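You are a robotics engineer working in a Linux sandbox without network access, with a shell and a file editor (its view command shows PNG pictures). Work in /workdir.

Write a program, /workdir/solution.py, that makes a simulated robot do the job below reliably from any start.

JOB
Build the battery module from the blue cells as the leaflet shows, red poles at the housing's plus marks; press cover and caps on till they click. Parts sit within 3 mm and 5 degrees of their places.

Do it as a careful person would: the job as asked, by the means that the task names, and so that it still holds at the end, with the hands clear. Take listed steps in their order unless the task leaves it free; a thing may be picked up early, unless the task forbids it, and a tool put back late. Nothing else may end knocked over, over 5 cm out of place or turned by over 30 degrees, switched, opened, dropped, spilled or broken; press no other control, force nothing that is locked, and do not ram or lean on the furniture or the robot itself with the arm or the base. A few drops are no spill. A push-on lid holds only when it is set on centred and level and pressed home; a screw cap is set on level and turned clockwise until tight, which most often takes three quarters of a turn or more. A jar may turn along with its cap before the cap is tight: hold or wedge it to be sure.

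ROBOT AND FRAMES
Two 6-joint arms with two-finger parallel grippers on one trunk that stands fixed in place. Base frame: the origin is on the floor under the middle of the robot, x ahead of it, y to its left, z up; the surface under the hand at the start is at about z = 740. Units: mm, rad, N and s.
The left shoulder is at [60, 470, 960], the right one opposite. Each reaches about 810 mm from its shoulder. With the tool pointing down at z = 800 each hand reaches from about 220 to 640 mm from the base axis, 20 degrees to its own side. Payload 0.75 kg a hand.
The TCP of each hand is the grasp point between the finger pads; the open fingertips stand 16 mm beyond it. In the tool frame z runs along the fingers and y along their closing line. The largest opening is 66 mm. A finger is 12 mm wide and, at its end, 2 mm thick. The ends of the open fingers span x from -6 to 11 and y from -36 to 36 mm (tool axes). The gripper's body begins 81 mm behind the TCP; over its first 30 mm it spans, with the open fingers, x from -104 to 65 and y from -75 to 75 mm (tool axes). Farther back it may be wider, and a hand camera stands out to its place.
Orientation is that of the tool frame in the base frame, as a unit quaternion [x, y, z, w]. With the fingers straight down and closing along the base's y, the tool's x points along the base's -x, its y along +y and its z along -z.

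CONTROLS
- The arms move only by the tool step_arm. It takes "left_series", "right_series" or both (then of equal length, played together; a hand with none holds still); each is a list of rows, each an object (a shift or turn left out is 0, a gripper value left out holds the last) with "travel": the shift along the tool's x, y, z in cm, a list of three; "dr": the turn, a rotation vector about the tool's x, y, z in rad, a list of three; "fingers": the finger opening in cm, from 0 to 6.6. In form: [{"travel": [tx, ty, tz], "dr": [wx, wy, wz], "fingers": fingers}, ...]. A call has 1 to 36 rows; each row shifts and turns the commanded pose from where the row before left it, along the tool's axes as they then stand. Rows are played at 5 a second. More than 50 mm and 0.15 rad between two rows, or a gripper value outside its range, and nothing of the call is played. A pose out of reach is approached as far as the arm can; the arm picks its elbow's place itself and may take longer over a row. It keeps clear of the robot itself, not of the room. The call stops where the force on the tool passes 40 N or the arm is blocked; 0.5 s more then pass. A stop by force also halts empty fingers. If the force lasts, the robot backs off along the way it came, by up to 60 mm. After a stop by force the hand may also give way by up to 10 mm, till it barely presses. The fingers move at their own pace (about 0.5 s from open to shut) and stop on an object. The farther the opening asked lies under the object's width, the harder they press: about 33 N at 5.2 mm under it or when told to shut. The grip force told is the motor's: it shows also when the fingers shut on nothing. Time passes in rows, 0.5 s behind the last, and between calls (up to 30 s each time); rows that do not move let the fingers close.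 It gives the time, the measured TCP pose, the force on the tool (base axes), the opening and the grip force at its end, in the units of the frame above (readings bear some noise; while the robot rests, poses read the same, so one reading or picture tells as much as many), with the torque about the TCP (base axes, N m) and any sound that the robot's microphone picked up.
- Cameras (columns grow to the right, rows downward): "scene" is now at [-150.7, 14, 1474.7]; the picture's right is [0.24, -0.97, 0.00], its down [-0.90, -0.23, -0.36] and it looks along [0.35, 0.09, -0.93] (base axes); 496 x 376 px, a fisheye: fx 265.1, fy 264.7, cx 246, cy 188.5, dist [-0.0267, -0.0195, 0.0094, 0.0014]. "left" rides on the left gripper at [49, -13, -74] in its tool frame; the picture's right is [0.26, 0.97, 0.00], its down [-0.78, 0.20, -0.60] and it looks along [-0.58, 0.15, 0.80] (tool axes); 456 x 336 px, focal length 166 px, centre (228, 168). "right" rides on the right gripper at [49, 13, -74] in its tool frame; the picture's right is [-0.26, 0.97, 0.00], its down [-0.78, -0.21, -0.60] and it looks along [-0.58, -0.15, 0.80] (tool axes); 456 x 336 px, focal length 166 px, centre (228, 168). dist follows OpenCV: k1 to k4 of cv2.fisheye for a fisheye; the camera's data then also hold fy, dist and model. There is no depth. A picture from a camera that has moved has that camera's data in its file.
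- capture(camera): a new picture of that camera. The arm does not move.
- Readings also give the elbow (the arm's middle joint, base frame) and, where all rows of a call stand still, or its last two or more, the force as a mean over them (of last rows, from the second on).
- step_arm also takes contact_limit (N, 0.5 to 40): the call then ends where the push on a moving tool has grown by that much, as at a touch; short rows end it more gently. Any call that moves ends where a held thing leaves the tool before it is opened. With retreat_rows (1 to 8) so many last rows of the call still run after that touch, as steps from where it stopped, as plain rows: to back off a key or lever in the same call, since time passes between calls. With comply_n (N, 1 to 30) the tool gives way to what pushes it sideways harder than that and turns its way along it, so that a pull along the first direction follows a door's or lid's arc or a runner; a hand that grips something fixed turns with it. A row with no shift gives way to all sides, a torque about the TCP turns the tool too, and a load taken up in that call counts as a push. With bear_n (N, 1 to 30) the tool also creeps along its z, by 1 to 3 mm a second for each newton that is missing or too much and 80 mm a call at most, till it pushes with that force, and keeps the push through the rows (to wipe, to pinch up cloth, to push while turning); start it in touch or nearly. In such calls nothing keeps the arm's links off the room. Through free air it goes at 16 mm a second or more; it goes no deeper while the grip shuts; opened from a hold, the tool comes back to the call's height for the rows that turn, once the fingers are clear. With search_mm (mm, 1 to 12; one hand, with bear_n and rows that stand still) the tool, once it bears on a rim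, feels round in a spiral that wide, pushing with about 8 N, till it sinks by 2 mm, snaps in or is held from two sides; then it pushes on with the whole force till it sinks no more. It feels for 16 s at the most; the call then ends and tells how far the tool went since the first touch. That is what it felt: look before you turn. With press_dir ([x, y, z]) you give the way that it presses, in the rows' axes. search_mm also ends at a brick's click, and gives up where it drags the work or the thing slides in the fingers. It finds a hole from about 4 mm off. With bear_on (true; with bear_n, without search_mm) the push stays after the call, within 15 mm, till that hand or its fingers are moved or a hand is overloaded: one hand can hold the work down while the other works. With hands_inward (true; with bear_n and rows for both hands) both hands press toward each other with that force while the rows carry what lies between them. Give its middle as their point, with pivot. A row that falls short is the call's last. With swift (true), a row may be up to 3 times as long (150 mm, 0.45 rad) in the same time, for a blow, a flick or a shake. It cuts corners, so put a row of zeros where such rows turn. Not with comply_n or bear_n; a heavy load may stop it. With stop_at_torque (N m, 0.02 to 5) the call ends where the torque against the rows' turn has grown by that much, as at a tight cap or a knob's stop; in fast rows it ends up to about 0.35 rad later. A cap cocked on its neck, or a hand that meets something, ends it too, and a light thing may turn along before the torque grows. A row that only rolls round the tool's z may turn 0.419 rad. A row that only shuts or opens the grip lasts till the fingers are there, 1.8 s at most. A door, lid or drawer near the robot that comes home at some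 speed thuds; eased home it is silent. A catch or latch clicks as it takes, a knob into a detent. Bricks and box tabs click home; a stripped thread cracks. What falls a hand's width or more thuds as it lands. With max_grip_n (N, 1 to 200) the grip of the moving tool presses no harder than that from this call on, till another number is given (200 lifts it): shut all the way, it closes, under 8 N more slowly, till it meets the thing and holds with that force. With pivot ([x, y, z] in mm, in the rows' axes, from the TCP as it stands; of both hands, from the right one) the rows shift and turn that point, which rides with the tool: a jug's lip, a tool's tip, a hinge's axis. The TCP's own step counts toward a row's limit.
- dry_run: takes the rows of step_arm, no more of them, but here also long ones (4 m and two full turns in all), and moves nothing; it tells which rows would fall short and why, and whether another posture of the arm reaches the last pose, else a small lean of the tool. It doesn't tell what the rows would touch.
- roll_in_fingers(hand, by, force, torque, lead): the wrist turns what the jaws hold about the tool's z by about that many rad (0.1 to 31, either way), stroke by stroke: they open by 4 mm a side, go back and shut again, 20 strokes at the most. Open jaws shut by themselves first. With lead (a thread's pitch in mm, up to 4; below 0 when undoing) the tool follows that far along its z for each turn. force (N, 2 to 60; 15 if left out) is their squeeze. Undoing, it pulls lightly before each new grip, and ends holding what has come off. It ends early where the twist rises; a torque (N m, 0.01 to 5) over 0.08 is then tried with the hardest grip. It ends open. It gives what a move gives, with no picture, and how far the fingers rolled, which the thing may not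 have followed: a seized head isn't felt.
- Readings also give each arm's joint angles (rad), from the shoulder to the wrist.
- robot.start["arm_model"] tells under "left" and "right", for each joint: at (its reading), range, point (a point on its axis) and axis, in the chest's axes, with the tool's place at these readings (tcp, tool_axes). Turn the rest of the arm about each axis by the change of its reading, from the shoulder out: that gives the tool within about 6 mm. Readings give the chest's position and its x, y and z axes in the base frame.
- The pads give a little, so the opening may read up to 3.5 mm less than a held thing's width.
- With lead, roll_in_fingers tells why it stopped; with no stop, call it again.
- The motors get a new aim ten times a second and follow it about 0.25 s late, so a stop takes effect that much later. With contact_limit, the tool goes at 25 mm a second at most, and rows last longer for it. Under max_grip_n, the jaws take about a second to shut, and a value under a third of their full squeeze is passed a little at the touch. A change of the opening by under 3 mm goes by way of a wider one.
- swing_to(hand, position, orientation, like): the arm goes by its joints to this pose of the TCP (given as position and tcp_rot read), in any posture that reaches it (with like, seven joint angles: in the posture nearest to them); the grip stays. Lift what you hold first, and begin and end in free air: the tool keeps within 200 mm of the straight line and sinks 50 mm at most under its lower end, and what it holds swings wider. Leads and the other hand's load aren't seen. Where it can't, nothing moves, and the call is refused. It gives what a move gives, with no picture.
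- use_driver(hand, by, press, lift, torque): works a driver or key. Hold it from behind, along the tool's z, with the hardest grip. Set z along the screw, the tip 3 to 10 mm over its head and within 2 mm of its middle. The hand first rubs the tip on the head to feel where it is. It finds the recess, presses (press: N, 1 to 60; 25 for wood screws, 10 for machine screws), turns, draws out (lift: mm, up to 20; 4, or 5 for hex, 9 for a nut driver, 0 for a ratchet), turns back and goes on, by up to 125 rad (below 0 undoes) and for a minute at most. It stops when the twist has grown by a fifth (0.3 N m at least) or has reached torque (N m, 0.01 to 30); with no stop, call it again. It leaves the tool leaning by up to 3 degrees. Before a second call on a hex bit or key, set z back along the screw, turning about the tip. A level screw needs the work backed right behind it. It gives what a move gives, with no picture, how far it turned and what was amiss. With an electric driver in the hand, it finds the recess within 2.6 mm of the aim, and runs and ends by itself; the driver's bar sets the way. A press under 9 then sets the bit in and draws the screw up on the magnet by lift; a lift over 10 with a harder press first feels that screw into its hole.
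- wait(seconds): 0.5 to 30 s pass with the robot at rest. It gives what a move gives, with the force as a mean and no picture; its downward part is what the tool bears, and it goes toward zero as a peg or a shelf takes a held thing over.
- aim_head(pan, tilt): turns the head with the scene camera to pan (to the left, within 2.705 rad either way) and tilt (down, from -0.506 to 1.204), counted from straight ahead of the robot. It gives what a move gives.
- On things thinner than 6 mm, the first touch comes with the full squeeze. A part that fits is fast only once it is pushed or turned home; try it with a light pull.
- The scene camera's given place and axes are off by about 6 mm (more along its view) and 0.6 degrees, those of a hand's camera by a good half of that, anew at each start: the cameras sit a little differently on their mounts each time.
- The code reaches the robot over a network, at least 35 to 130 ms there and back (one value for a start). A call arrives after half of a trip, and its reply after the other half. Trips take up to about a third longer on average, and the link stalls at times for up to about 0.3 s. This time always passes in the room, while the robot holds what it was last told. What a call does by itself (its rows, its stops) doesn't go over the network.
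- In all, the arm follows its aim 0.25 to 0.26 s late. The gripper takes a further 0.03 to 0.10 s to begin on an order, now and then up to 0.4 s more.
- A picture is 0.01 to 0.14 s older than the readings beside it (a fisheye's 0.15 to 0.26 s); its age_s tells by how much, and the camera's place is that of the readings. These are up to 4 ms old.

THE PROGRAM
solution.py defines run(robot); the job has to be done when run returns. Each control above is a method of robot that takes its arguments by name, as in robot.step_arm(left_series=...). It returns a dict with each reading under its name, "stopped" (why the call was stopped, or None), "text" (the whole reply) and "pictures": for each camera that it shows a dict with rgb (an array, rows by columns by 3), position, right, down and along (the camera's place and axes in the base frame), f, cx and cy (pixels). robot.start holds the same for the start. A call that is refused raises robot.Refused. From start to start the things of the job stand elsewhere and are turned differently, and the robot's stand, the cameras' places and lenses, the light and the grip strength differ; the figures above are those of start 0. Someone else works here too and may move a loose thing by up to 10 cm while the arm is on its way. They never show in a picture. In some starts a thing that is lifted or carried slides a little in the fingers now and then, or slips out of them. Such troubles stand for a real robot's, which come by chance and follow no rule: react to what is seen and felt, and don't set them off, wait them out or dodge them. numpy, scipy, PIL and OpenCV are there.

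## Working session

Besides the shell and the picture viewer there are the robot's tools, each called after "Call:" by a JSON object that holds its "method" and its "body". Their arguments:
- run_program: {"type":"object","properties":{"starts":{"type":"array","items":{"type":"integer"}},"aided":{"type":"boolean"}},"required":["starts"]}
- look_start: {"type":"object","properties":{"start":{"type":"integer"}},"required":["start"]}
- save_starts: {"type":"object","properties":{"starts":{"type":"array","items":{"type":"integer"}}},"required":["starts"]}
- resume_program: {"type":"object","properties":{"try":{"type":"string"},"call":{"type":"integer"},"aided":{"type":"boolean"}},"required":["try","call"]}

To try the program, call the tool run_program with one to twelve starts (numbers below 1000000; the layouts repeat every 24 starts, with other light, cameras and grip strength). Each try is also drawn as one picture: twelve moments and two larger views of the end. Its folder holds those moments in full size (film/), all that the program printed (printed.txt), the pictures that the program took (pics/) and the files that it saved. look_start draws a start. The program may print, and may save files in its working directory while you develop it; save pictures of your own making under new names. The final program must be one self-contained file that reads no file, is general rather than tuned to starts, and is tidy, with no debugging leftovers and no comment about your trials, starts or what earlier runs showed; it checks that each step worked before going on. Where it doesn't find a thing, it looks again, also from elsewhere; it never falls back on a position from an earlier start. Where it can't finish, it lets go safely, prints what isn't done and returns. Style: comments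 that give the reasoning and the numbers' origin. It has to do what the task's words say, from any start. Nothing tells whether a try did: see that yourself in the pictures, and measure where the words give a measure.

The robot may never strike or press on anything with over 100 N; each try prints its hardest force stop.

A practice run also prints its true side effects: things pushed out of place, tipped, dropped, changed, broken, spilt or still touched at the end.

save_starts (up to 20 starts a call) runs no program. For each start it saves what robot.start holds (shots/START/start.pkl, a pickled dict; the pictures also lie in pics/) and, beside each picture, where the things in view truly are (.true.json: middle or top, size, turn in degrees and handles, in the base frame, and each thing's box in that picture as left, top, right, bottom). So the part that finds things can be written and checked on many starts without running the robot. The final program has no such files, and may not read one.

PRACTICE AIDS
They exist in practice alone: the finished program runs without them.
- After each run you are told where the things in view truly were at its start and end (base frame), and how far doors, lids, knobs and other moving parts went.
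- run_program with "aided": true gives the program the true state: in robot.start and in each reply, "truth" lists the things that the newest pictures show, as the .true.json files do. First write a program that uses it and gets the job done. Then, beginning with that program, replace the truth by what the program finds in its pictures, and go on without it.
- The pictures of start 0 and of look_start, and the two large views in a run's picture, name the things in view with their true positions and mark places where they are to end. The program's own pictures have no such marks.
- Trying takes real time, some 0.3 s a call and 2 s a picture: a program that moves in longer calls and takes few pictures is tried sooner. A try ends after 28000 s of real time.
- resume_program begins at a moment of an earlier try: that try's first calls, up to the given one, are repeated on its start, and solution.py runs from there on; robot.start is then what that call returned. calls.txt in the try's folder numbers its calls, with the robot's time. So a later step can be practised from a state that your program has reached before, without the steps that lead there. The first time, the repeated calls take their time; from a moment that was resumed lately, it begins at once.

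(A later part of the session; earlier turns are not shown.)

```bash
cd /workdir && cat src/e_plans.py
```

```text
# ------------------------------------------------------------------------------------------------------------- planning

HOVER = 45.0                        # a grasp is looked at from this far above, and a part is lifted as far
EASY = 4.0                          # costs up to here leave ample room and reach
HOPELESS = 100.0                    # costs from here on mean too little room or reach
DARING = 150.0                      # up to here it is only the margins that are used up: worth a try if all else fails
STOP_COST = 3.0                     # what putting a part down on the way is worth avoiding
LAST_RESORT = 25.0                  # the cost of putting it down anywhere, in the hope that it then lies better

# The outline of the hand, from the task's figures and from pictures of it.
BODY = np.vstack([grid((-17, 0, 17), np.linspace(-75, 75, 13), (-73, -98)),      # the bar that the fingers slide on
                  grid((45, 63), (-24, 0, 24), (-73, -92)),                      # the two cameras
                  grid(np.linspace(-118, -40, 7), np.linspace(-22, 22, 4), [-92]), grid((-72, -118), both(22), [-137]),
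                  disc(0, 0, 35, (-135, -160, -185, -210, -235), 8)])            # the wrist


def finger_points(backs, gaps):
    """Points on the fingers, so far back from their tips; they taper toward the tips."""
    back, across, outer, sign, gap = grid(backs, (-1, 0, 1), (0, 1), both(1), gaps).T
    thickness = np.where(outer, np.minimum(2.5 + 0.44 * back, 26), 0.1 * back)
    width = np.interp(back, (0, 62, 70, 88), (5.5, 29, 22, 20))
    return np.c_[TIP[0] + across * width, sign * (gap / 2 + thickness), TIP[2] - back]


def hand_points(*gaps):
    return np.vstack([finger_points((0, 4, 8, 13, 19, 26, 34, 43, 53, 62, 78), gaps), BODY]).astype(np.float32)


@dataclass(eq=False)
class Grasps:
    """Grasps of one width. Rough ones hold a part well enough to move it on the mat, but not to build it in."""
    poses: np.ndarray           # of the tool, in the part's axes
    costs: np.ndarray
    width: float
    opening: float
    rough: bool = False

    def only(self, chosen):
        return replace(self, poses=self.poses[chosen], costs=self.costs[chosen])


def pinches(tips, yaws, leans, width, opening, cost=0.0, rolls=(0,), rough=False):
    """Grasps with the fingertips at given points of the part, the hand leaning about the closing line.

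    A leaning or rolled hand dips one corner of its fingertips, so it is set higher by as much. The more it leans, the
    farther it reaches past the point, or it would hold a small part by the very edge of its pads.
    """
    index, yaw, lean, roll = grid(range(len(tips)), yaws, np.union1d(leans, np.negative(leans)), rolls).T
    tips = np.array(tips, float)[index.astype(int)]
    tips[:, 2] += 5 * np.abs(np.sin(lean * DEG)) + width / 2 * np.abs(np.sin(roll * DEG))
    poses = (shift(tips) @ turn(Z, yaw * DEG) @ shift(np.outer(-4 * np.sin(lean * DEG), X)) @ turn(X, roll * DEG)
             @ turn(Y, lean * DEG) @ DOWN @ shift(-TIP))
    return Grasps(poses, cost + (lean / 40) ** 2 + (tips[:, 0] / 50) ** 2 + (roll / 12) ** 2, width, opening, rough)


LEANS = (0, 12, 22, 30, 38, 45, 55, 65)
OVERREACH = 5.0         # the thin carrier is held this far up the fingers if it can be, so that it may slide a little
OVERTURNED = (135, 145, 160, 180)
SKEW = np.add.outer((0, 180), (-14, -7, 0, 7, 14)).ravel()
ACROSS_STRAP = pinches([(0, 0, 1.5)], (0, 180), LEANS, 12.8, 22)
ALONG_STRAP = pinches([(0, 0, 3.5)], (90, 270), LEANS, 8.6, 15, 0.7)    # the tall end studs leave no room for this one
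CAP_GRASPS = [pinches([(0, 0, 6)], range(0, 360, 20), LEANS[::2], 15.5, 26)]
GRASPS = {CELL: [pinches([(0, 0, 71)], (0, 180), LEANS + (75,), 56, 66),
                 pinches([(-5, 0, 79), (5, 0, 79)], (0, 180), LEANS, 56, 66, 1.5),
                 pinches([(0, 0, 71)], (90, 270), LEANS[:6], 25, 36, 4),      # hides from the camera how the cell tilts
                 pinches(grid([0], [0], (25, 45, 65)), SKEW, range(0, 180, 10), 57, 66, 3, (-14, -7, 0, 7, 14), True),
                 pinches(grid([0], [0], (45, 70)), np.add.outer((90, 270), range(-30, 31, 10)).ravel(),
                         range(0, 100, 10), 31, 58, 3, (-7, 0, 7), True)],
          CARRIER: [pinches(grid((-30, 0, 30), [0], [-OVERREACH]), (0, 180), LEANS[:4], 58.4, 66),
                    pinches(grid((-60, -30, 0, 30, 60), [0], [0.8]), (0, 180), LEANS[:4], 58.4, 66, 2),
                    pinches(grid(range(-90, 91, 15), [0], [0.8]), SKEW, LEANS[:6], 59, 66, 3, rough=True),
                    pinches(grid(range(-60, 61, 30), [0], [5]), SKEW, OVERTURNED, 59, 66, rough=True)],
          COVER: [pinches(grid((-50, -25, 0, 25, 50), [0], [4]), (0, 180), LEANS[:5], 58.2, 66),
                  pinches(grid(range(-60, 61, 15), [0], [4]), SKEW, LEANS[:6], 59, 66, 3, (-7, 0, 7), True),
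                  pinches(grid(range(-60, 61, 30), [0], [9]), SKEW, OVERTURNED, 59, 66, rough=True)],
          COPPER_STRAP: [ACROSS_STRAP, ALONG_STRAP], SILVER_STRAP: [ACROSS_STRAP, replace(ALONG_STRAP, rough=True)],
          RED_CAP: CAP_GRASPS, BLACK_CAP: CAP_GRASPS}
FROM_ANY_SIDE = pinches([(0, 0, 0)], range(0, 360, 6), range(0, 61, 3), 15, 25, 3, np.linspace(-27, 27, 9), True)
FINGERS_SHUT = pinches([(0, 0, 0)], range(0, 360, 10), range(0, 61, 6), 0, 0, rolls=range(-24, 25, 8))
SHUT = Grasps(np.eye(4)[None], np.zeros(1), 0, 0)


def passes(part, grasps):
    """Whether the open fingers of each grasp come down past the part itself with 2 mm to spare."""
    fingertips = apply(part.pose @ grasps.poses, finger_points((0, 4, 8, 13), [grasps.opening]))
    return (Relief([part]).height(fingertips, 2) < fingertips[..., 2] + 1).all(1)


def rough_grasps(part):
    """A small part can be pinched however it lies, wherever the fingers pass it; a standing one also by its top.

    The lean counts from the part's own upright, so that one that has toppled is held in a way that helps to right it.
    """
    heights = apply(part.pose, part.kind.shape.corners)[:, 2]
    low, costs = np.full(len(FROM_ANY_SIDE.poses), heights.min() + 3.3), FROM_ANY_SIDE.costs
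    high = heights.max() - 3.5 - FROM_ANY_SIDE.width * np.abs(FROM_ANY_SIDE.poses[:, 2, 1])     # for the upper finger
    tips = np.outer(np.r_[low, high], Z) + part.middle * (1, 1, 0)
    tools = shift(tips) @ np.vstack([FROM_ANY_SIDE.poses] * 2)
    poses = inv(part.pose) @ tools
    own_lean, lean = (np.arccos(np.clip(-pose[:, 2, 2], -1, 1)) / (40 * DEG) for pose in (poses, tools))
    grasps = replace(FROM_ANY_SIDE, poses=poses, costs=np.r_[costs, costs + 6] + own_lean ** 2 - lean ** 2)
    standing = abs(part.pose[2, 2]) > 0.9
    return grasps.only(passes(part, grasps) & np.r_[low < high + 1.5, (high > low + 1.5) & standing])


def effort(world, relief, side, grasps, poses, lift=HOVER):
    """The cost of holding a part by each grasp (rows) at each pose (columns), with room to rise from there."""
    tools = (poses @ grasps.poses[:, None]).reshape(-1, 4, 4)
    hard = np.maximum(strain(world.joints(side, tools)), strain(world.joints(side, shift(lift * Z) @ tools)))
    hard += 10 * ramp(np.abs(tools[:, 2, 1]), 0.4, 1)       # one finger much above the other can't pass the part
    points = hand_points(grasps.width, grasps.opening)
    back = TIP[2] - points[:, 2]                            # farther back the points are sparser and less well known
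    needed, wanted = 0.04 * back - 1, 5 + 0.15 * back
    worst, mean = np.ones((2, len(tools)))
    reached = np.flatnonzero(hard < 1.3)
    for batch in np.array_split(reached, len(reached) // 1000 + 1):
        room = relief.clearance(apply(tools[batch].astype(np.float32), points))
        tight = np.clip((wanted - room) / (wanted - needed), 0, 2)
        worst[batch], mean[batch] = tight.max(1), (tight ** 2).mean(1)
    beyond = np.maximum(hard, worst)
    costs = 2 * hard ** 2 + 8 * worst ** 6 + 10 * mean + HOPELESS * beyond * (beyond >= 1)
    for mishap in world.mishaps:        # within about 30 mm and 40 degrees of one, something else is tried first
        alike = ramp(np.linalg.norm((tools - mishap)[:, :3] * (30, 30, 30, 1), axis=(1, 2)), 40, 15)
        costs += (5 + 0.1 * costs) * alike
    return costs.reshape(len(grasps.poses), len(poses)) + grasps.costs[:, None] / 2


def fall_risk(world, kind, poses):
    """From 0 to 1, how near a part that slips out at these poses comes to falling off the table.

    It tumbles aside by about a third of its fall, a long one farther.
    """
    middles = apply(poses, kind.shape.middle[None])[:, 0]
    scatter = 0.35 * (middles[:, 2] - TABLE) + 0.3 * kind.shape.radius + 10
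    return np.exp(-0.5 * (world.inset(middles).clip(0) / scatter) ** 2)


def free_places(world, relief, kind, count, tilt=0):
    """Random poses, tilted by up to so many degrees, in which a part could be put down with 8 mm to spare all round."""
    rests = np.array([kind.rests[k] for k in ((0, 0, 1, 2) if kind is CELL else (0,))] * count)[:count]
    random, middle = world.rng.uniform, world.housing.middle[1]
    yaws, spins = random(0, 2 * np.pi, (2, count))
    drop = 10 * (tilt > 0)      # a part that is held askew may have the fingertips under it
    places = random((200, middle - 450, TABLE), (650, middle + 450, TABLE + drop), (count, 3))
    poses = kind.resting(turn(X, random(0, tilt * DEG, count)) @ turn(Z, spins) @ rests, places, yaws)
    spots = apply(poses, kind.shape.spots[::6])
    free = ((world.inset(spots) > 12) & (relief.height(spots, 8) == TABLE)).all(1)
    return poses[free & (world.inset(places) > 50)]


@dataclass
class Leg:
    """One pick and one place: in the module (home), at a stop on the mat, or else wherever there is room."""
    cost: float
    part: Thing
    side: str
    grasp: Grasps
    home: bool
    stop: np.ndarray = None


def ways_to_pick(world, part, *without):
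    """Hands with their grasps, and the cost of picking the part up by each if the other things named were gone."""
    relief, holds, costs = world.relief(part, *without), [], []

    def offer(grasps):
        snug = 10 * ~passes(part, grasps) if grasps.rough else 0
        for side in SIDES:
            efforts = effort(world, relief, side, grasps, part.pose[None])[:, 0] + snug
            best = np.argsort(efforts)[:8 if grasps.rough else None]    # of the many rough grasps, a few will do
            holds.append((side, grasps.only(best)))
            costs.extend(efforts[best])

    for grasps in GRASPS[part.kind]:
        offer(grasps)
    if part.kind in SMALL and min(costs) > EASY:
        offer(rough_grasps(part))
    spots = apply(part.pose, part.kind.shape.spots)
    buried = np.mean(relief.height(spots) > spots[:, 2].max() + 1)
    return holds, np.array(costs) + 30 * buried


def in_the_way(world, part, cost):
    """A loose neighbour without which picking the part up would cost much less, if there is one."""
    def distance(thing):
        return np.linalg.norm(thing.middle - part.middle)

    near = sorted((thing for thing in world.things if thing.kind in PARTS and not thing.built_in and thing is not part
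                   and distance(thing) < 170 and cost > LAST_RESORT / 2), key=distance)
    for count, thing in enumerate(near, 1):
        if ways_to_pick(world, part, *near[:count])[1].min() < cost - 10:
            return thing
    return None


def plan_push(world, part, count=20000):
    """The best of many random pushes with the shut fingertips, for a part that no grasp gets at.

    Returns the cost of the push and of picking the part up afterwards, the hand, and the tool's first and last pose.
    """
    rng, shape, relief = world.rng, part.kind.shape, world.relief(part)
    spots, inward = apply(part.pose, shape.spots), -shape.normals @ part.pose[:3, :3].T
    bottom = spots[:, 2].min()
    chosen = rng.choice(np.flatnonzero((np.abs(inward[:, 2]) < 0.75) & (spots[:, 2] < bottom + 20)), count)
    ways = turn(Z, np.arctan2(inward[chosen, 1], inward[chosen, 0]) + rng.uniform(-0.4, 0.4, count))[:, :3, 0]
    tips = spots[chosen] * (1, 1, 0) + (bottom + min(np.ptp(spots[:, 2]) / 4 - 2, 8)) * Z
    tools = shift(tips) @ rng.choice(FINGERS_SHUT.poses, count)
    quarters, poses, blocked = ways * rng.uniform(5, 22, (count, 1)), part.pose[None], False
    for _ in range(4):      # the part swings about the fingertips like a plate whose friction acts at half its radius
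        lever = (tips - apply(poses, shape.middle[None])[:, 0]) * (1, 1, 0)
        swing = np.cross(lever, quarters)[:, 2] / ((shape.radius / 2) ** 2 + (lever ** 2).sum(1))
        poses, tips = shift(tips + quarters) @ turn(Z, swing) @ shift(-tips) @ poses, tips + quarters
        swept = apply(poses, shape.spots[::8])
        blocked |= ((relief.height(swept) > bottom + 3) | (world.inset(swept) < 10)).any(1)
    starts, ends = shift(-rng.uniform(10, 30, (count, 1)) * ways) @ tools, shift(4 * quarters) @ tools
    costs = np.array([effort(world, world.relief(), side, SHUT, starts)[0] + effort(world, relief, side, SHUT, ends)[0]
                      for side in SIDES])
    costs = np.where(costs < DARING, costs + DARING * blocked, np.inf)
    best = np.argsort(costs.min(0))[:400]
    samples = [grasps.only(rng.permutation(len(grasps.poses))[:400])
               for grasps in GRASPS[part.kind] + ([rough_grasps(part)] if part.kind in SMALL else [])]
    costs = costs[:, best] + np.vstack([effort(world, relief, side, grasps, poses[best])
                                        for side in SIDES for grasps in samples]).min(0)
    hand, push = np.unravel_index(costs.argmin(), costs.shape)
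    return costs.min(), SIDES[hand], starts[best[push]], ends[best[push]]


def plan_tipping(world, cell):
    """For a cell on edge: the cost, hand, tool pose and way with which fingertips on its top best tip it over."""
    top, across = apply(cell.pose, CELL.shape.corners)[:, 2].max(), unit(cell.pose[:3, 0] * (1, 1, 0))
    tools, relief, options = shift((*cell.middle[:2], top + 2)) @ FINGERS_SHUT.poses, world.relief(cell), []
    for side, way in product(SIDES, both(40 * across)):     # it topples once its top has gone as far as it is thick
        landing = apply(shift(way) @ cell.pose, CELL.shape.spots)
        blocked = np.mean((relief.height(landing) > TABLE + 12) | (world.inset(landing) < 60))
        costs = sum(effort(world, relief, side, SHUT, poses)[0] for poses in (tools, shift(way - 20 * Z) @ tools))
        options.append((costs.min() + 10 * HOPELESS * blocked, side, tools[costs.argmin()], way))
    return min(options, key=lambda option: option[0])


def plan(world, part, goals, lift, later=None, stops=(1500, 6000)):
    """The first leg of the cheapest way to bring a part to one of the goals, trying so many stops on the mat.

    With later, the relief as it will be when the part's turn comes, the leg only takes it to a better place to wait.
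    """
    relief = world.relief(part)
    holds, picks = ways_to_pick(world, part)
    rows = [(side, grasps.only([k])) for side, grasps in holds for k in range(len(grasps.poses))]

    def table(relief, poses, rise=HOVER):
        return np.vstack([effort(world, relief, side, grasps, poses, rise) for side, grasps in holds])

    home = table(relief, goals, lift).min(1) + [HOPELESS * grasp.rough for _, grasp in rows]
    onward, via = np.full(len(rows), LAST_RESORT) if later else np.minimum(home, LAST_RESORT), [None] * len(rows)
    for count, enough in zip(stops, (STOP_COST + EASY, LAST_RESORT)):
        if (picks + onward).min() < enough:
            break
        places = free_places(world, later or relief, part.kind, count)
        at_stop = table(later or relief, places) + 2 * fall_risk(world, part.kind, shift(HOVER * Z) @ places)
        for _ in range(3):
            through = at_stop + (at_stop + np.minimum(home, onward)[:, None]).min(0) + STOP_COST
            for row in np.flatnonzero(through.min(1, initial=np.inf) < onward):
                onward[row], via[row] = through[row].min(), places[through[row].argmin()]
    costs = np.where(picks < DARING, picks + onward, np.inf)
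    row = costs.argmin()
    return Leg(costs[row], part, *rows[row], onward[row] == home[row], via[row])


def route(world, side, start, end, gaps, held):
    """Joint angles from one posture to another, on which the hand, with these gaps, and what it holds pass freely.

    Either end may be raised first. A held part also tries detours that keep it low and away from the table's edge.
    """
    relief, points = world.relief(), hand_points(*gaps)
    if held:
        points = np.vstack([points, apply(held.pose, held.kind.shape.spots[::4])]).astype(np.float32)

    def raised(joints):
        """The tool straight above, leaning outward as far as the arm's reach demands."""
        tool = world.tool(side, joints)
        axis = unit(np.cross(tool[:3, 3] - SHOULDER[side], Z))
        postures = [joints]
        for height in (40, 80, 130, 190):
            options = world.joints(side, shift(tool[:3, 3] + height * Z) @ turn(axis, np.arange(0, 50, 4) * DEG)
                                   @ frame(tool[:3, :3]))
            usable = (strain(options) < 0.9) & (np.abs(options - postures[-1]).max(1) < 1.2)
            if usable.any():
                postures.append(options[usable.argmax()])
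        return postures

    def detours(count):
        """Random postures round the straight way; the tool's turn may be ahead of its travel or behind."""
        turned, travelled = world.rng.uniform(0, 1, (2, count, 1))
        between, (first, last) = start + turned * (end - start), world.tool(side, np.array([start, end]))[:, :3, 3]
        places = first + travelled * (last - first) + world.rng.normal(0, (50, 50, 30), (count, 3))
        postures = world.joints(side, frame(world.tool(side, between)[:, :3, :3], places))
        return postures[(strain(postures) < 0.8) & (np.abs(postures - between).max(1) < 1)]

    def through(postures):
        return np.vstack([postures[0]] + [np.linspace(a, b, int(np.abs(b - a).max() / 0.04) + 2)[1:]
                                          for a, b in zip(postures, postures[1:])])

    def cost(path):
        tools = world.tool(side, path)
        room = relief.clearance(apply(tools.astype(np.float32), points)).min(1)
        costs = 0.02 + ramp(room, 30, 0) ** 2 + 12 * ramp(room, 18, 0) ** 2 + 20 * (room < 0)
        if held:
            poses = tools @ held.pose
            costs += 0.4 * fall_risk(world, held.kind, poses) + (poses[:, 2, 3] - TABLE) / 5000
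        return costs.sum()

    ups, downs = ([postures[:count + 1] for count in range(len(postures))] for postures in (raised(start), raised(end)))
    ways = [up + down[::-1] for up, down in product(ups, downs)]
    for posture in detours(150) if held else ():
        up, down = (ends[world.rng.integers(min(len(ends), 2))] for ends in (ups, downs))
        ways.append(up + [posture] + down[::-1])
    return min(map(through, ways), key=cost)
```

```bash
cd /workdir && ls runs/035_start322 runs/035_start322/film; cat runs/035_start322/printed.txt; grep -E "Setback|SEARCHED|PUSH|ROOM|LEG|END" runs/036_start322/trace.txt | head -40; wc -l runs/035_start322/calls.txt; ls runs/035_start322/pics | wc -l
```

```text
runs/035_start322:
calls.txt
film
film.png
pics
printed.txt
solution.py

runs/035_start322/film:
00_0s.png
01_22s.png
02_69s.png
03_99s.png
04_210s.png
05_265s.png
06_366s.png
07_477s.png
08_670s.png
09_834s.png
10_1095s.png
11_1157s.png
Setback: the cover is not where it was
Setback: the cover can't be reached
Setback: the cover can't be reached
Setback: the cover can't be reached
Setback: the cover can't be reached
Setback: the cover can't be reached
Setback: the cover can't be reached
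Setback: the cover can't be reached
Not done: cover, red cap, black cap
 ROOM cover [667. -89. 748.] up1.00 right cost 11.0 home False stop [ 548. -364.] rough True w59 lean 39
 LEG cell [453. 508. 790.] up1.00 left cost 3.6 home True stop None rough False w56 lean 22
 LEG cell [599. 488. 752.] up-0.00 left cost 1.8 home True stop None rough False w56 lean 52
 LEG cell [429. 260. 796.] up1.00 left cost 5.9 home False stop [419. 110.] rough False w56 lean 0
 LEG cell [421. 111. 791.] up1.00 right cost 1.9 home True stop None rough False w56 lean 38
 LEG cell [516. 306. 796.] up1.00 left cost 3.9 home True stop None rough False w56 lean 38
 LEG cell [685. 306. 790.] up1.00 left cost 14.7 home False stop [424.  93.] rough False w56 lean 22
 LEG cell [425.  94. 791.] up1.00 right cost 5.2 home True stop None rough False w56 lean 38
 LEG cell [690. 201. 752.] up-0.02 left cost 27.4 home False stop [368.  49.] rough True w57 lean 20
Setback: something is in the way of the left hand
 LEG cell [374.  97. 768.] up-0.02 left cost 10.6 home False stop [427. 103.] rough False w56 lean 46
Setback: the cell lies otherwise than was thought
 LEG cell [375.  98. 754.] up0.01 left cost 11.7 home False stop [393. 115.] rough False w56 lean 34
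 LEG cell [393. 114. 790.] up1.00 right cost 4.5 home True stop None rough False w56 lean 31
 LEG carrier [ 403. -268.  750.] up1.00 right cost 13.7 home False stop [ 434. -177.] rough False w58.4 lean 2
 LEG carrier [ 433. -176.  750.] up1.00 right cost 4.3 home True stop None rough False w58.4 lean 30
 LEG copper strap [406. -67. 745.] up1.00 left cost 2.0 home True stop None rough False w12.8 lean 30
 LEG copper strap [ 378. -402.  745.] up1.00 right cost 3.1 home True stop None rough False w12.8 lean 45
 LEG copper strap [ 439. -443.  745.] up1.00 right cost 2.0 home True stop None rough False w12.8 lean 30
 LEG copper strap [455. -88. 745.] up1.00 right cost 3.7 home True stop None rough False w8.6 lean 45
 LEG copper strap [ 593. -240.  745.] up1.00 right cost 3.3 home True stop None rough False w12.8 lean 22
 LEG silver strap [ 449. -318.  745.] up1.00 right cost 5.1 home False stop [424. -46.] rough False w12.8 lean 0
 LEG silver strap [424. -46. 746.] up1.00 left cost 0.7 home True stop None rough False w12.8 lean 22
 LEG silver strap [ 556. -178.  745.] up1.00 right cost 1.1 home True stop None rough False w12.8 lean 22
 LEG cover [ 548. -365.  748.] up1.00 right cost 1.4 home True stop None rough False w58.2 lean 38
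 LEG red cap [413.  31. 750.] up1.00 left cost 0.5 home True stop None rough False w15.5 lean 22
 LEG black cap [454. 153. 750.] up1.00 right cost 3.1 home True stop None rough False w15.5 lean 55
END cpu 121 calls 431
421 runs/035_start322/calls.txt
302
```

View /workdir/runs/035_start322/film.png

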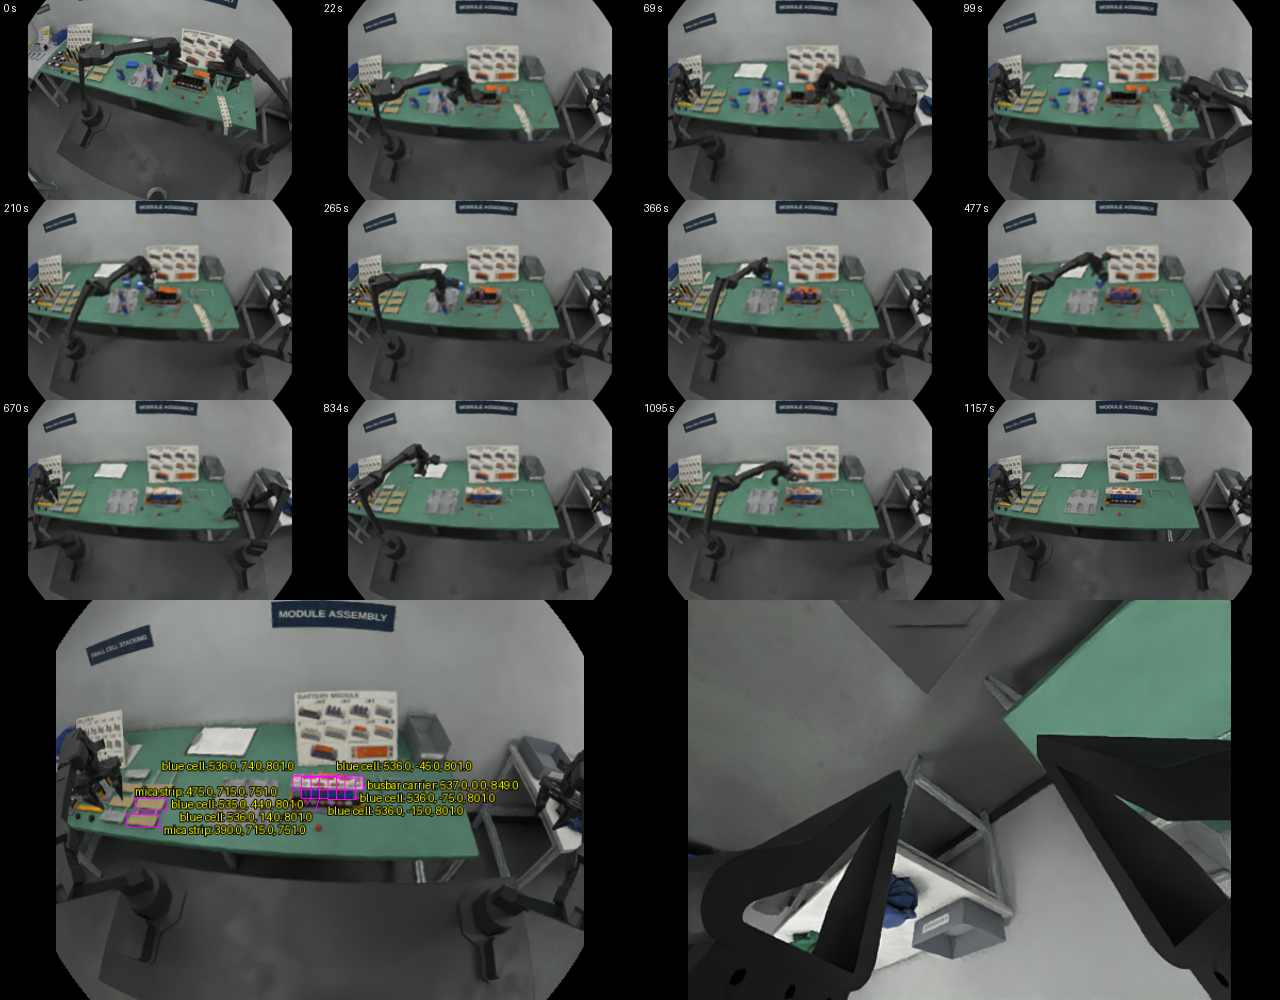

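```bash
cd /workdir && head -60 runs/035_start322/calls.txt | cut -c1-220; echo ...; tail -60 runs/035_start322/calls.txt | cut -c1-200
```

```text
1 1.2 s aim_head
2 6.3 s step_arm
3 11.2 s step_arm
4 11.2 s capture
5 16.6 s step_arm
6 16.6 s capture
7 22.0 s step_arm
8 22.0 s capture
9 24.7 s step_arm
10 24.7 s capture
11 27.6 s step_arm
12 27.6 s capture
13 30.3 s step_arm
14 30.3 s capture
15 36.2 s step_arm
16 36.3 s capture
17 41.6 s step_arm
18 41.6 s capture
19 44.3 s step_arm
20 44.4 s capture
21 51.5 s step_arm
22 51.5 s capture
23 59.0 s step_arm
24 63.9 s step_arm
25 63.9 s capture
26 69.2 s step_arm
27 69.3 s capture
28 71.9 s step_arm
29 72.0 s capture
30 75.1 s step_arm
31 75.1 s capture
32 77.8 s step_arm
33 77.8 s capture
34 83.7 s step_arm
35 83.7 s capture
36 89.0 s step_arm
37 89.1 s capture
38 91.8 s step_arm
39 91.8 s capture
40 98.9 s step_arm
41 99.0 s capture
42 134.9 s step_arm
43 140.9 s step_arm
44 140.9 s capture
45 148.5 s step_arm
46 148.6 s capture
47 155.3 s step_arm
48 155.3 s capture
49 162.4 s step_arm
50 169.1 s step_arm
51 169.2 s capture
52 182.5 s step_arm
53 186.2 s step_arm
54 186.2 s capture
55 188.8 s step_arm
56 190.0 s step_arm
57 192.0 s step_arm
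58 192.0 s capture
59 199.3 s step_arm
60 199.4 s capture
...
362 891.7 s step_arm
363 891.7 s capture
364 893.1 s step_arm
365 895.1 s step_arm
366 895.1 s capture
367 908.4 s step_arm
368 908.5 s capture
369 915.8 s step_arm
370 915.8 s capture
371 923.0 s step_arm
372 929.9 s step_arm
373 930.0 s capture
374 943.5 s step_arm
375 950.9 s step_arm
376 951.0 s capture
377 958.0 s step_arm
378 958.1 s capture
379 965.4 s step_arm
380 965.4 s capture
381 976.0 s step_arm
382 976.1 s capture
383 983.1 s step_arm
384 983.2 s capture
385 987.9 s step_arm
386 992.5 s step_arm
387 992.5 s capture
388 1004.4 s step_arm
389 1004.4 s capture
390 1011.5 s step_arm
391 1011.5 s capture
392 1016.5 s step_arm
393 1021.2 s step_arm
394 1021.2 s capture
395 1033.6 s step_arm
396 1038.4 s step_arm
397 1044.4 s step_arm
398 1044.5 s capture
399 1051.8 s step_arm
400 1051.8 s capture
401 1059.0 s step_arm
402 1065.9 s step_arm
403 1066.0 s capture
404 1080.4 s step_arm
405 1088.0 s step_arm
406 1088.0 s capture
407 1095.1 s step_arm
408 1095.2 s capture
409 1099.7 s step_arm
410 1104.1 s step_arm
411 1104.2 s capture
412 1117.2 s step_arm
413 1122.2 s step_arm
414 1128.2 s step_arm
415 1128.3 s capture
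416 1135.6 s step_arm
417 1135.6 s capture
418 1142.8 s step_arm
419 1149.7 s step_arm
420 1149.8 s capture
421 1156.7 s step_arm
```

```bash
cd /workdir && ls runs/035_start322/pics | head -70 | tr '\n' ' '; cat dev/m.py
```

```text
000_left.json 000_left.png 000_right.json 000_right.png 000_scene.json 000_scene.png 005_scene.json 005_scene.png 008_left.json 008_left.png 011_left.json 011_left.png 013_left.json 013_left.png 016_left.json 016_left.png 018_left.json 018_left.png 021_left.json 021_left.png 024_left.json 024_left.png 026_left.json 026_left.png 029_left.json 029_left.png 033_right.json 033_right.png 036_right.json 036_right.png 038_right.json 038_right.png 041_right.json 041_right.png 043_right.json 043_right.png 046_right.json 046_right.png 049_right.json 049_right.png 051_right.json 051_right.png 054_right.json 054_right.png 058_right.json 058_right.png 061_right.json 061_right.png 063_right.json 063_right.png 067_right.json 067_right.png 071_left.json 071_left.png 075_left.json 075_left.png 078_left.json 078_left.png 080_left.json 080_left.png 083_left.json 083_left.png 087_left.json 087_left.png 091_left.json 091_left.png 095_left.json 095_left.png 099_left.json 099_left.png import sys,cv2,numpy as np
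d=sys.argv[1];ims=[cv2.imread(f'/workdir/runs/{d}/look{int(n):03d}.jpg') for n in sys.argv[2:]]
for im,n in zip(ims,sys.argv[2:]): cv2.putText(im,n,(8,30),0,1,(0,0,255),2)
c=2 if len(ims)<=4 else 3
while len(ims)%c: ims.append(ims[0]*0)
M=np.vstack([np.hstack(ims[i:i+c]) for i in range(0,len(ims),c)]);k=min(1,1500/M.shape[1]);cv2.imwrite('/tmp/m.png',cv2.resize(M,None,fx=k,fy=k,interpolation=cv2.INTER_AREA))
```

```bash
cd /workdir && python3 -c "
import cv2,numpy as np
n=['054_right','058_right','061_right','063_right','067_right','071_left']
ims=[cv2.imread(f'runs/035_start322/pics/{k}.png') for k in n]
for im,k in zip(ims,n): cv2.putText(im,k,(5,20),0,0.6,(0,0,255),2)
cv2.imwrite('/tmp/m.png',np.vstack([np.hstack(ims[:3]),np.hstack(ims[3:])]))"; cat dev/pics.py; cat dev/snap.py; cat dev/tail.py; cat dev/tjob.py
```

```text
import json,glob,re,ast
from snap import *
def postures(run):
    out={'left':[],'right':[]};side=gap=None
    for l in open(f'/workdir/runs/{run}/trace.txt'):
        m=re.match(r'\s+(?:call|CALL)#\d+ t\d+ (\w) .*?gap([\d.]+)',l)
        if m: side,gap={'l':'left','r':'right'}[m[1]],float(m[2])
        m=re.search(r' at (\[.*?\]) aim',l)
        if m: out[side].append((np.array(ast.literal_eval(m[1])),gap))
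    return out
def pictures(run,first=0,count=19):
    P=postures(run);pal={c:Palette() for c in('scene','left','right')};out=[]
    cams={s:shift(SHOULDER[s])@chain(np.array([q for q,_ in P[s]]))[-1]@MOUNTS[s] for s in SIDES}
    fs=[f for f in sorted(glob.glob(f'/workdir/runs/{run}/pics/*.png'),key=lambda f:int(f.split('/')[-1].split('_')[0])) if '/000_' not in f]
    for f in fs[first:first+count]:
        d=json.load(open(f[:-3]+'json'));d['rgb']=np.ascontiguousarray(cv2.imread(f)[...,::-1]);c=f[:-4].split('_')[-1];r=None
        if c in SIDES:
            e=np.linalg.norm(cams[c][:,:3,3]-d['position'],axis=1)+200*np.linalg.norm(cams[c][:,:3,2]-d['along'],axis=1)+200*np.linalg.norm(cams[c][:,:3,0]-d['right'],axis=1)
            q,gap=P[c][e.argmin()];s=-1 if c=='left' else 1
            r={c+'_joint angles':np.insert(q*np.array([s,1,1,s,1,s]),2,0),c+'_finger_gap':gap}
        out.append(Picture(c,d,pal[c],r))
    return out
import pickle,glob
from sol import *
np.set_printoptions(precision=1,suppress=True,linewidth=190)
KIND={k.name:k for k in FIXTURES+PARTS}
NAME = {'blue cell': CELL, 'module housing': HOUSING, 'busbar carrier': CARRIER, 'copper strap': COPPER_STRAP, 'silver strap': SILVER_STRAP, 'busbar cover': COVER, 'red pole cap': RED_CAP, 'black pole cap': BLACK_CAP}
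def world_of(s):
    w=World();w.things=[Thing(KIND[n],p,sl,h,b) for n,p,sl,h,b in s['things']];w.errors={k:v.copy() for k,v in s['errors'].items()};w.mounts=dict(s['mounts']);w.seen_at=dict(s['seen_at']);w.covariance=s['cov'].copy();w.mat=Shape([(s['mat'],MAT)]);return w
def load(f):
    s=pickle.load(open(f,'rb'));w=world_of(s);d=dict(s['data']);d['rgb']=cv2.imdecode(d['rgb'],1)
    pal=Palette();pal.mat,pal.level=s['palette'];p=Picture(s['side'],d,pal,s['reply']);w.place_camera(p)
    return s,w,p,w.things[s['part']]
def error(s,w,p,part):
    c=[t for t in s['truth'] if NAME.get(t['name']) is part.kind]
    if not c: return np.full(3,np.nan),np.full(3,np.nan)
    pose=w.tool(p.camera,p.joints)@part.pose if part.hand else part.pose
    m=apply(inv(w.housing.pose)@pose,part.kind.shape.middle[None])[0]
    H=shift((*s['H']['centre'][:2],746))@turn(Z,s['H']['yaw']*DEG)
    q=apply(inv(H),np.array([t['centre'] for t in c],float));i=np.linalg.norm(q-m,axis=1).argmin()
    return q[i],m-q[i]
def overlay(w,p,k=2,fingers=True):
    im=cv2.resize(p.rgb,None,fx=k,fy=k,interpolation=cv2.INTER_CUBIC);sc=w.scene(p)
    for i in list(range(len(w.things)))+([len(sc)-2,len(sc)-1] if fingers else []):
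        for u in p.project(apply(sc[i][1],p.outline(sc,i)[0])): cv2.circle(im,tuple(np.round(((u+.5)*k-.5)*4).astype(int)),3,(255,255,0) if i<len(w.things) else (255,0,0),-1,cv2.LINE_AA,2)
    return im


# ---- dev only
import time, pickle, os, re
np.set_printoptions(precision=1, suppress=True, linewidth=200)
_log = open('trace.txt', 'w', buffering=1); _print = print; _n = [0]; _job = [None]; _truth = [[]]; _calls = [0]; _H = [None]
_NAME = {'blue cell': CELL, 'module housing': HOUSING, 'busbar carrier': CARRIER, 'copper strap': COPPER_STRAP, 'silver strap': SILVER_STRAP, 'busbar cover': COVER, 'red pole cap': RED_CAP, 'black pole cap': BLACK_CAP}
def print(*a):
    _print(*a, file=_log)
    if not str(a[0]).startswith('Setback'): _print(*a)
def _t(*a): _print(*a, file=_log)
def note(*a):
    def f(x):
        if isinstance(x, Leg): return f"{x.part.kind.name} {x.part.middle.round()} up{x.part.pose[2,2]:.2f} {x.side} cost {x.cost:.1f} home {x.home} stop {None if x.stop is None else x.stop[:2,3].round()} rough {x.grasp.rough} w{x.grasp.width} lean {np.degrees(np.arccos(-(x.part.pose@x.grasp.poses[0])[2,2])):.0f}"
        return f'{x:.2f}' if isinstance(x, float) else x
    _t('' if a[0].isupper() else '  ', *map(f, a))
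def _wrap(cls, name, after):
    f = getattr(cls, name)
    def g(self, *a, **k):
        r = f(self, *a, **k); after(self, r, *a, **k); return r
    setattr(cls, name, g)
class _Robot:
    def __init__(s, r): s.r = r; s.start = r.start; s.Refused = r.Refused
    def __getattr__(s, name):
        def g(**k):
            r = getattr(s.r, name)(**k); _calls[0] += 1
            if name == 'capture':
                _truth[0] = r.get('truth', []); s.data = r['pictures'][k['camera']]
                for t in _truth[0]:
                    if t['name'] == 'module housing': _H[0] = t
            return r
        return g
def _call(s, r, rows, **o):
    o = {k: v for k, v in o.items() if k != 'press_dir'}
    extra = [k + ':' + str(v) for k, v in s.reply.items() if k not in _keys and k not in ('truth', 'stopped', 'text', 'pictures') and 'allow a turn' not in k and 'mean force' not in k and 'stops so far' not in k]
    _t(f"    {'CALL' if r or extra or o else 'call'}#{_calls[0]} t{s.reply['time_s']:.0f} {s.side[0]} n{len(rows)} {o or ''} gap{s.gap:.1f} F{np.round(s.reply[s.side+'_ft_force']).astype(int)} {r or ''} {extra or ''}")
_text = [0]
_wrap(Arm, 'call', _call)
def _play(s, r, path, pace, *a, **k):
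    e = s.tool[:3, 3] - s.world.tool(s.side, path[-1])[:3, 3]
    _t(f"      miss {e.round(1)} q {((s.joints-path[-1])*1e3).round(1)} way {s.ways.round(1)} fr [{s.friction:.2f}] at {s.joints.round(3).tolist()} aim {s.aim.round(4).tolist()}")
_wrap(Arm, 'play', _play)
_wrap(Arm, 'learn', lambda s, r, *a: r or _t('   UNEXPLAINED miss', (a[0]*1e3).round()))
def _overlay(w, p, k=2):
    im = cv2.resize(p.rgb, None, fx=k, fy=k, interpolation=cv2.INTER_CUBIC); sc = w.scene(p)
    for i in range(len(w.things)):
        for u in p.project(apply(sc[i][1], p.outline(sc, i)[0])): cv2.circle(im, tuple(np.round(((u+.5)*k-.5)*4).astype(int)), 3, (255, 255, 0), -1, cv2.LINE_AA, 2)
    return im
def _state(w):
    return dict(things=[(t.kind.name, t.pose, t.slots, t.hand, t.built_in) for t in w.things], errors=dict(w.errors), mounts=dict(w.mounts), seen_at=dict(w.seen_at), cov=w.covariance.copy(), mat=w.mat.solids[0])
_obs = World.observe
def _observe(s, p, *a, **k):
    r = _obs(s, p, *a, **k); s.last = p, r; s.seen = getattr(s, 'seen', []) + [r]; return r
World.observe = _observe
def _true(w, part, tool=None):
    c = [t for t in _truth[0] if _NAME.get(t['name']) is part.kind]
    if not c or not _H[0]: return ''
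    pose = part.pose if tool is None else tool @ part.pose
    m = apply(inv(w.housing.pose) @ pose, part.kind.shape.middle[None])[0]
    H = shift((*_H[0]['centre'][:2], 746)) @ turn(Z, _H[0]['yaw'] * DEG)
    q = apply(inv(H), np.array([t['centre'] for t in c], float)); i = np.linalg.norm(q - m, axis=1).argmin()
    return f"true {q[i].round(1)} yaw {(c[i]['yaw']-_H[0]['yaw']+90)%180-90:.0f} tilt {c[i]['tilt']} err {(m-q[i]).round(1)}"
_lk = Job.look
def _look(s, arm, part, *a, **k):
    w = s.world; st = _state(w); before = part.pose; pal = (arm.palette.mat, arm.palette.level); _n[0] += 1
    w.seen = []; r = _lk(s, arm, part, *a, **k); p, ag = w.last
    d = untwist(inv(before) @ part.pose); data = dict(s.robot.data); data['rgb'] = cv2.imencode('.png', data['rgb'])[1]
    pickle.dump(dict(st, part=w.things.index(part), side=arm.side, data=data, palette=pal, truth=_truth[0], H=_H[0], reply={k: v for k, v in arm.reply.items() if k not in ('truth', 'pictures', 'text')}), open(f'snap{_n[0]:03d}.pkl', 'wb'))
    _t(f"    look#{_n[0]} {part.kind.name} held={bool(part.hand)} ok={r} pres {w.presence(part,[p]):.2f} agree {'/'.join('%.2f' % a.get(part,-1) for a in w.seen)} d {d[:3].round(1)} {(d[3:]/DEG).round(1)} {_true(w, part, arm.tool if part.hand else None)}")
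    cv2.imwrite(f'look{_n[0]:03d}.jpg', _overlay(w, p)[..., ::-1], [cv2.IMWRITE_JPEG_QUALITY, 85])
    return r
Job.look = _look
def _survey(s, r, *a):
    pickle.dump(_state(s.world), open('survey.pkl', 'wb'))
    _t('SURVEY', [(k.name[:6], len(s.world.all_of(k))) for k in PARTS if len(s.world.all_of(k)) != k.count], s.world.things[0].middle.round(), 'cpu %.0f' % time.process_time())
_wrap(Job, 'survey', _survey)
def _search(s, r, kind, spot=None):
    _t('SEARCHED', kind.name, spot, '->', [(t.middle.round().tolist(), round(t.pose[2, 2], 2)) for t in s.world.all_of(kind) if not t.built_in], 'missing' * s.world.missing(kind), _true(s.world, s.world.things[-1]))
_wrap(Job, 'search', _search)
_run = run
def run(robot):
    global _keys
    _keys = set(robot.start)
    try: _run(_Robot(robot))
    except Exception:
        import traceback; _t(traceback.format_exc()); _print('CRASH', traceback.format_exc()[-150:])
    finally: _t('END cpu %.0f calls %d' % (time.process_time(), _calls[0]))
# dry simulation of the job's decisions on surveyed worlds (no robot)
from tplan import *
import sol
class Fake(Job):
    def __init__(s,w): s.world=w;s.steps=leaflet();s.lost=[];s.arms={};s.o=[]
    def pick(s,leg):
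        s.leg=leg;T=leg.part.pose@leg.grasp.poses[0]
        s.o.append((f"[{leg.part.kind.name[:3]}{leg.part.middle[:2].round().astype(int)}" if not leg.home and (leg.cost>15 or s.room) else '')+tag(leg)+(f':{leg.cost:.0f}' if leg.cost>15 else '')+('D' if leg.part.kind is CARRIER and apply(leg.grasp.poses[0],TIP[None])[0,2]<-1 else '')+(']' if not leg.home and (leg.cost>15 or s.room) else ''));return None
    def put_down(s,arm,stop=None):
        l=s.leg
        if stop is None:
            for tilt in (0,20,40,60,90,180):
                st=free_places(s.world,s.world.relief(l.part),l.part.kind,6000,tilt);c=effort(s.world,s.world.relief(l.part),l.side,l.grasp,st)[0]
                if c.min()<HOPELESS: break
            stop=st[c.argmin()];s.o.append(f'(t{tilt})');stop=l.part.kind.resting(np.eye(4),(*stop[:2,3],TABLE),0)
        l.part.pose=stop
    def build_in(s,arm,step): s.leg.part.pose=s.places(step)[0];step.part=s.leg.part;step.part.built_in=True
    def push(s,part,side,a,b): s.o.append('PUSH');part.pose=shift((b-a)[:3,3])@part.pose
    def search(s,*a): pass
    def recover(s): pass
sol.note=lambda *a:None
if __name__=='__main__':
  for n in eval(sys.argv[1]):
    j=Fake(world(n));t0=time.time();j.room=True;j.attempt(j.make_room);j.room=False
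    for step in j.steps:
        if not j.attempt(j.advance,step,tries=5): j.o.append('FAIL '+step.kind.name)
    print(n,'%.0fs'%(time.time()-t0),' '.join(j.o),flush=True)
```

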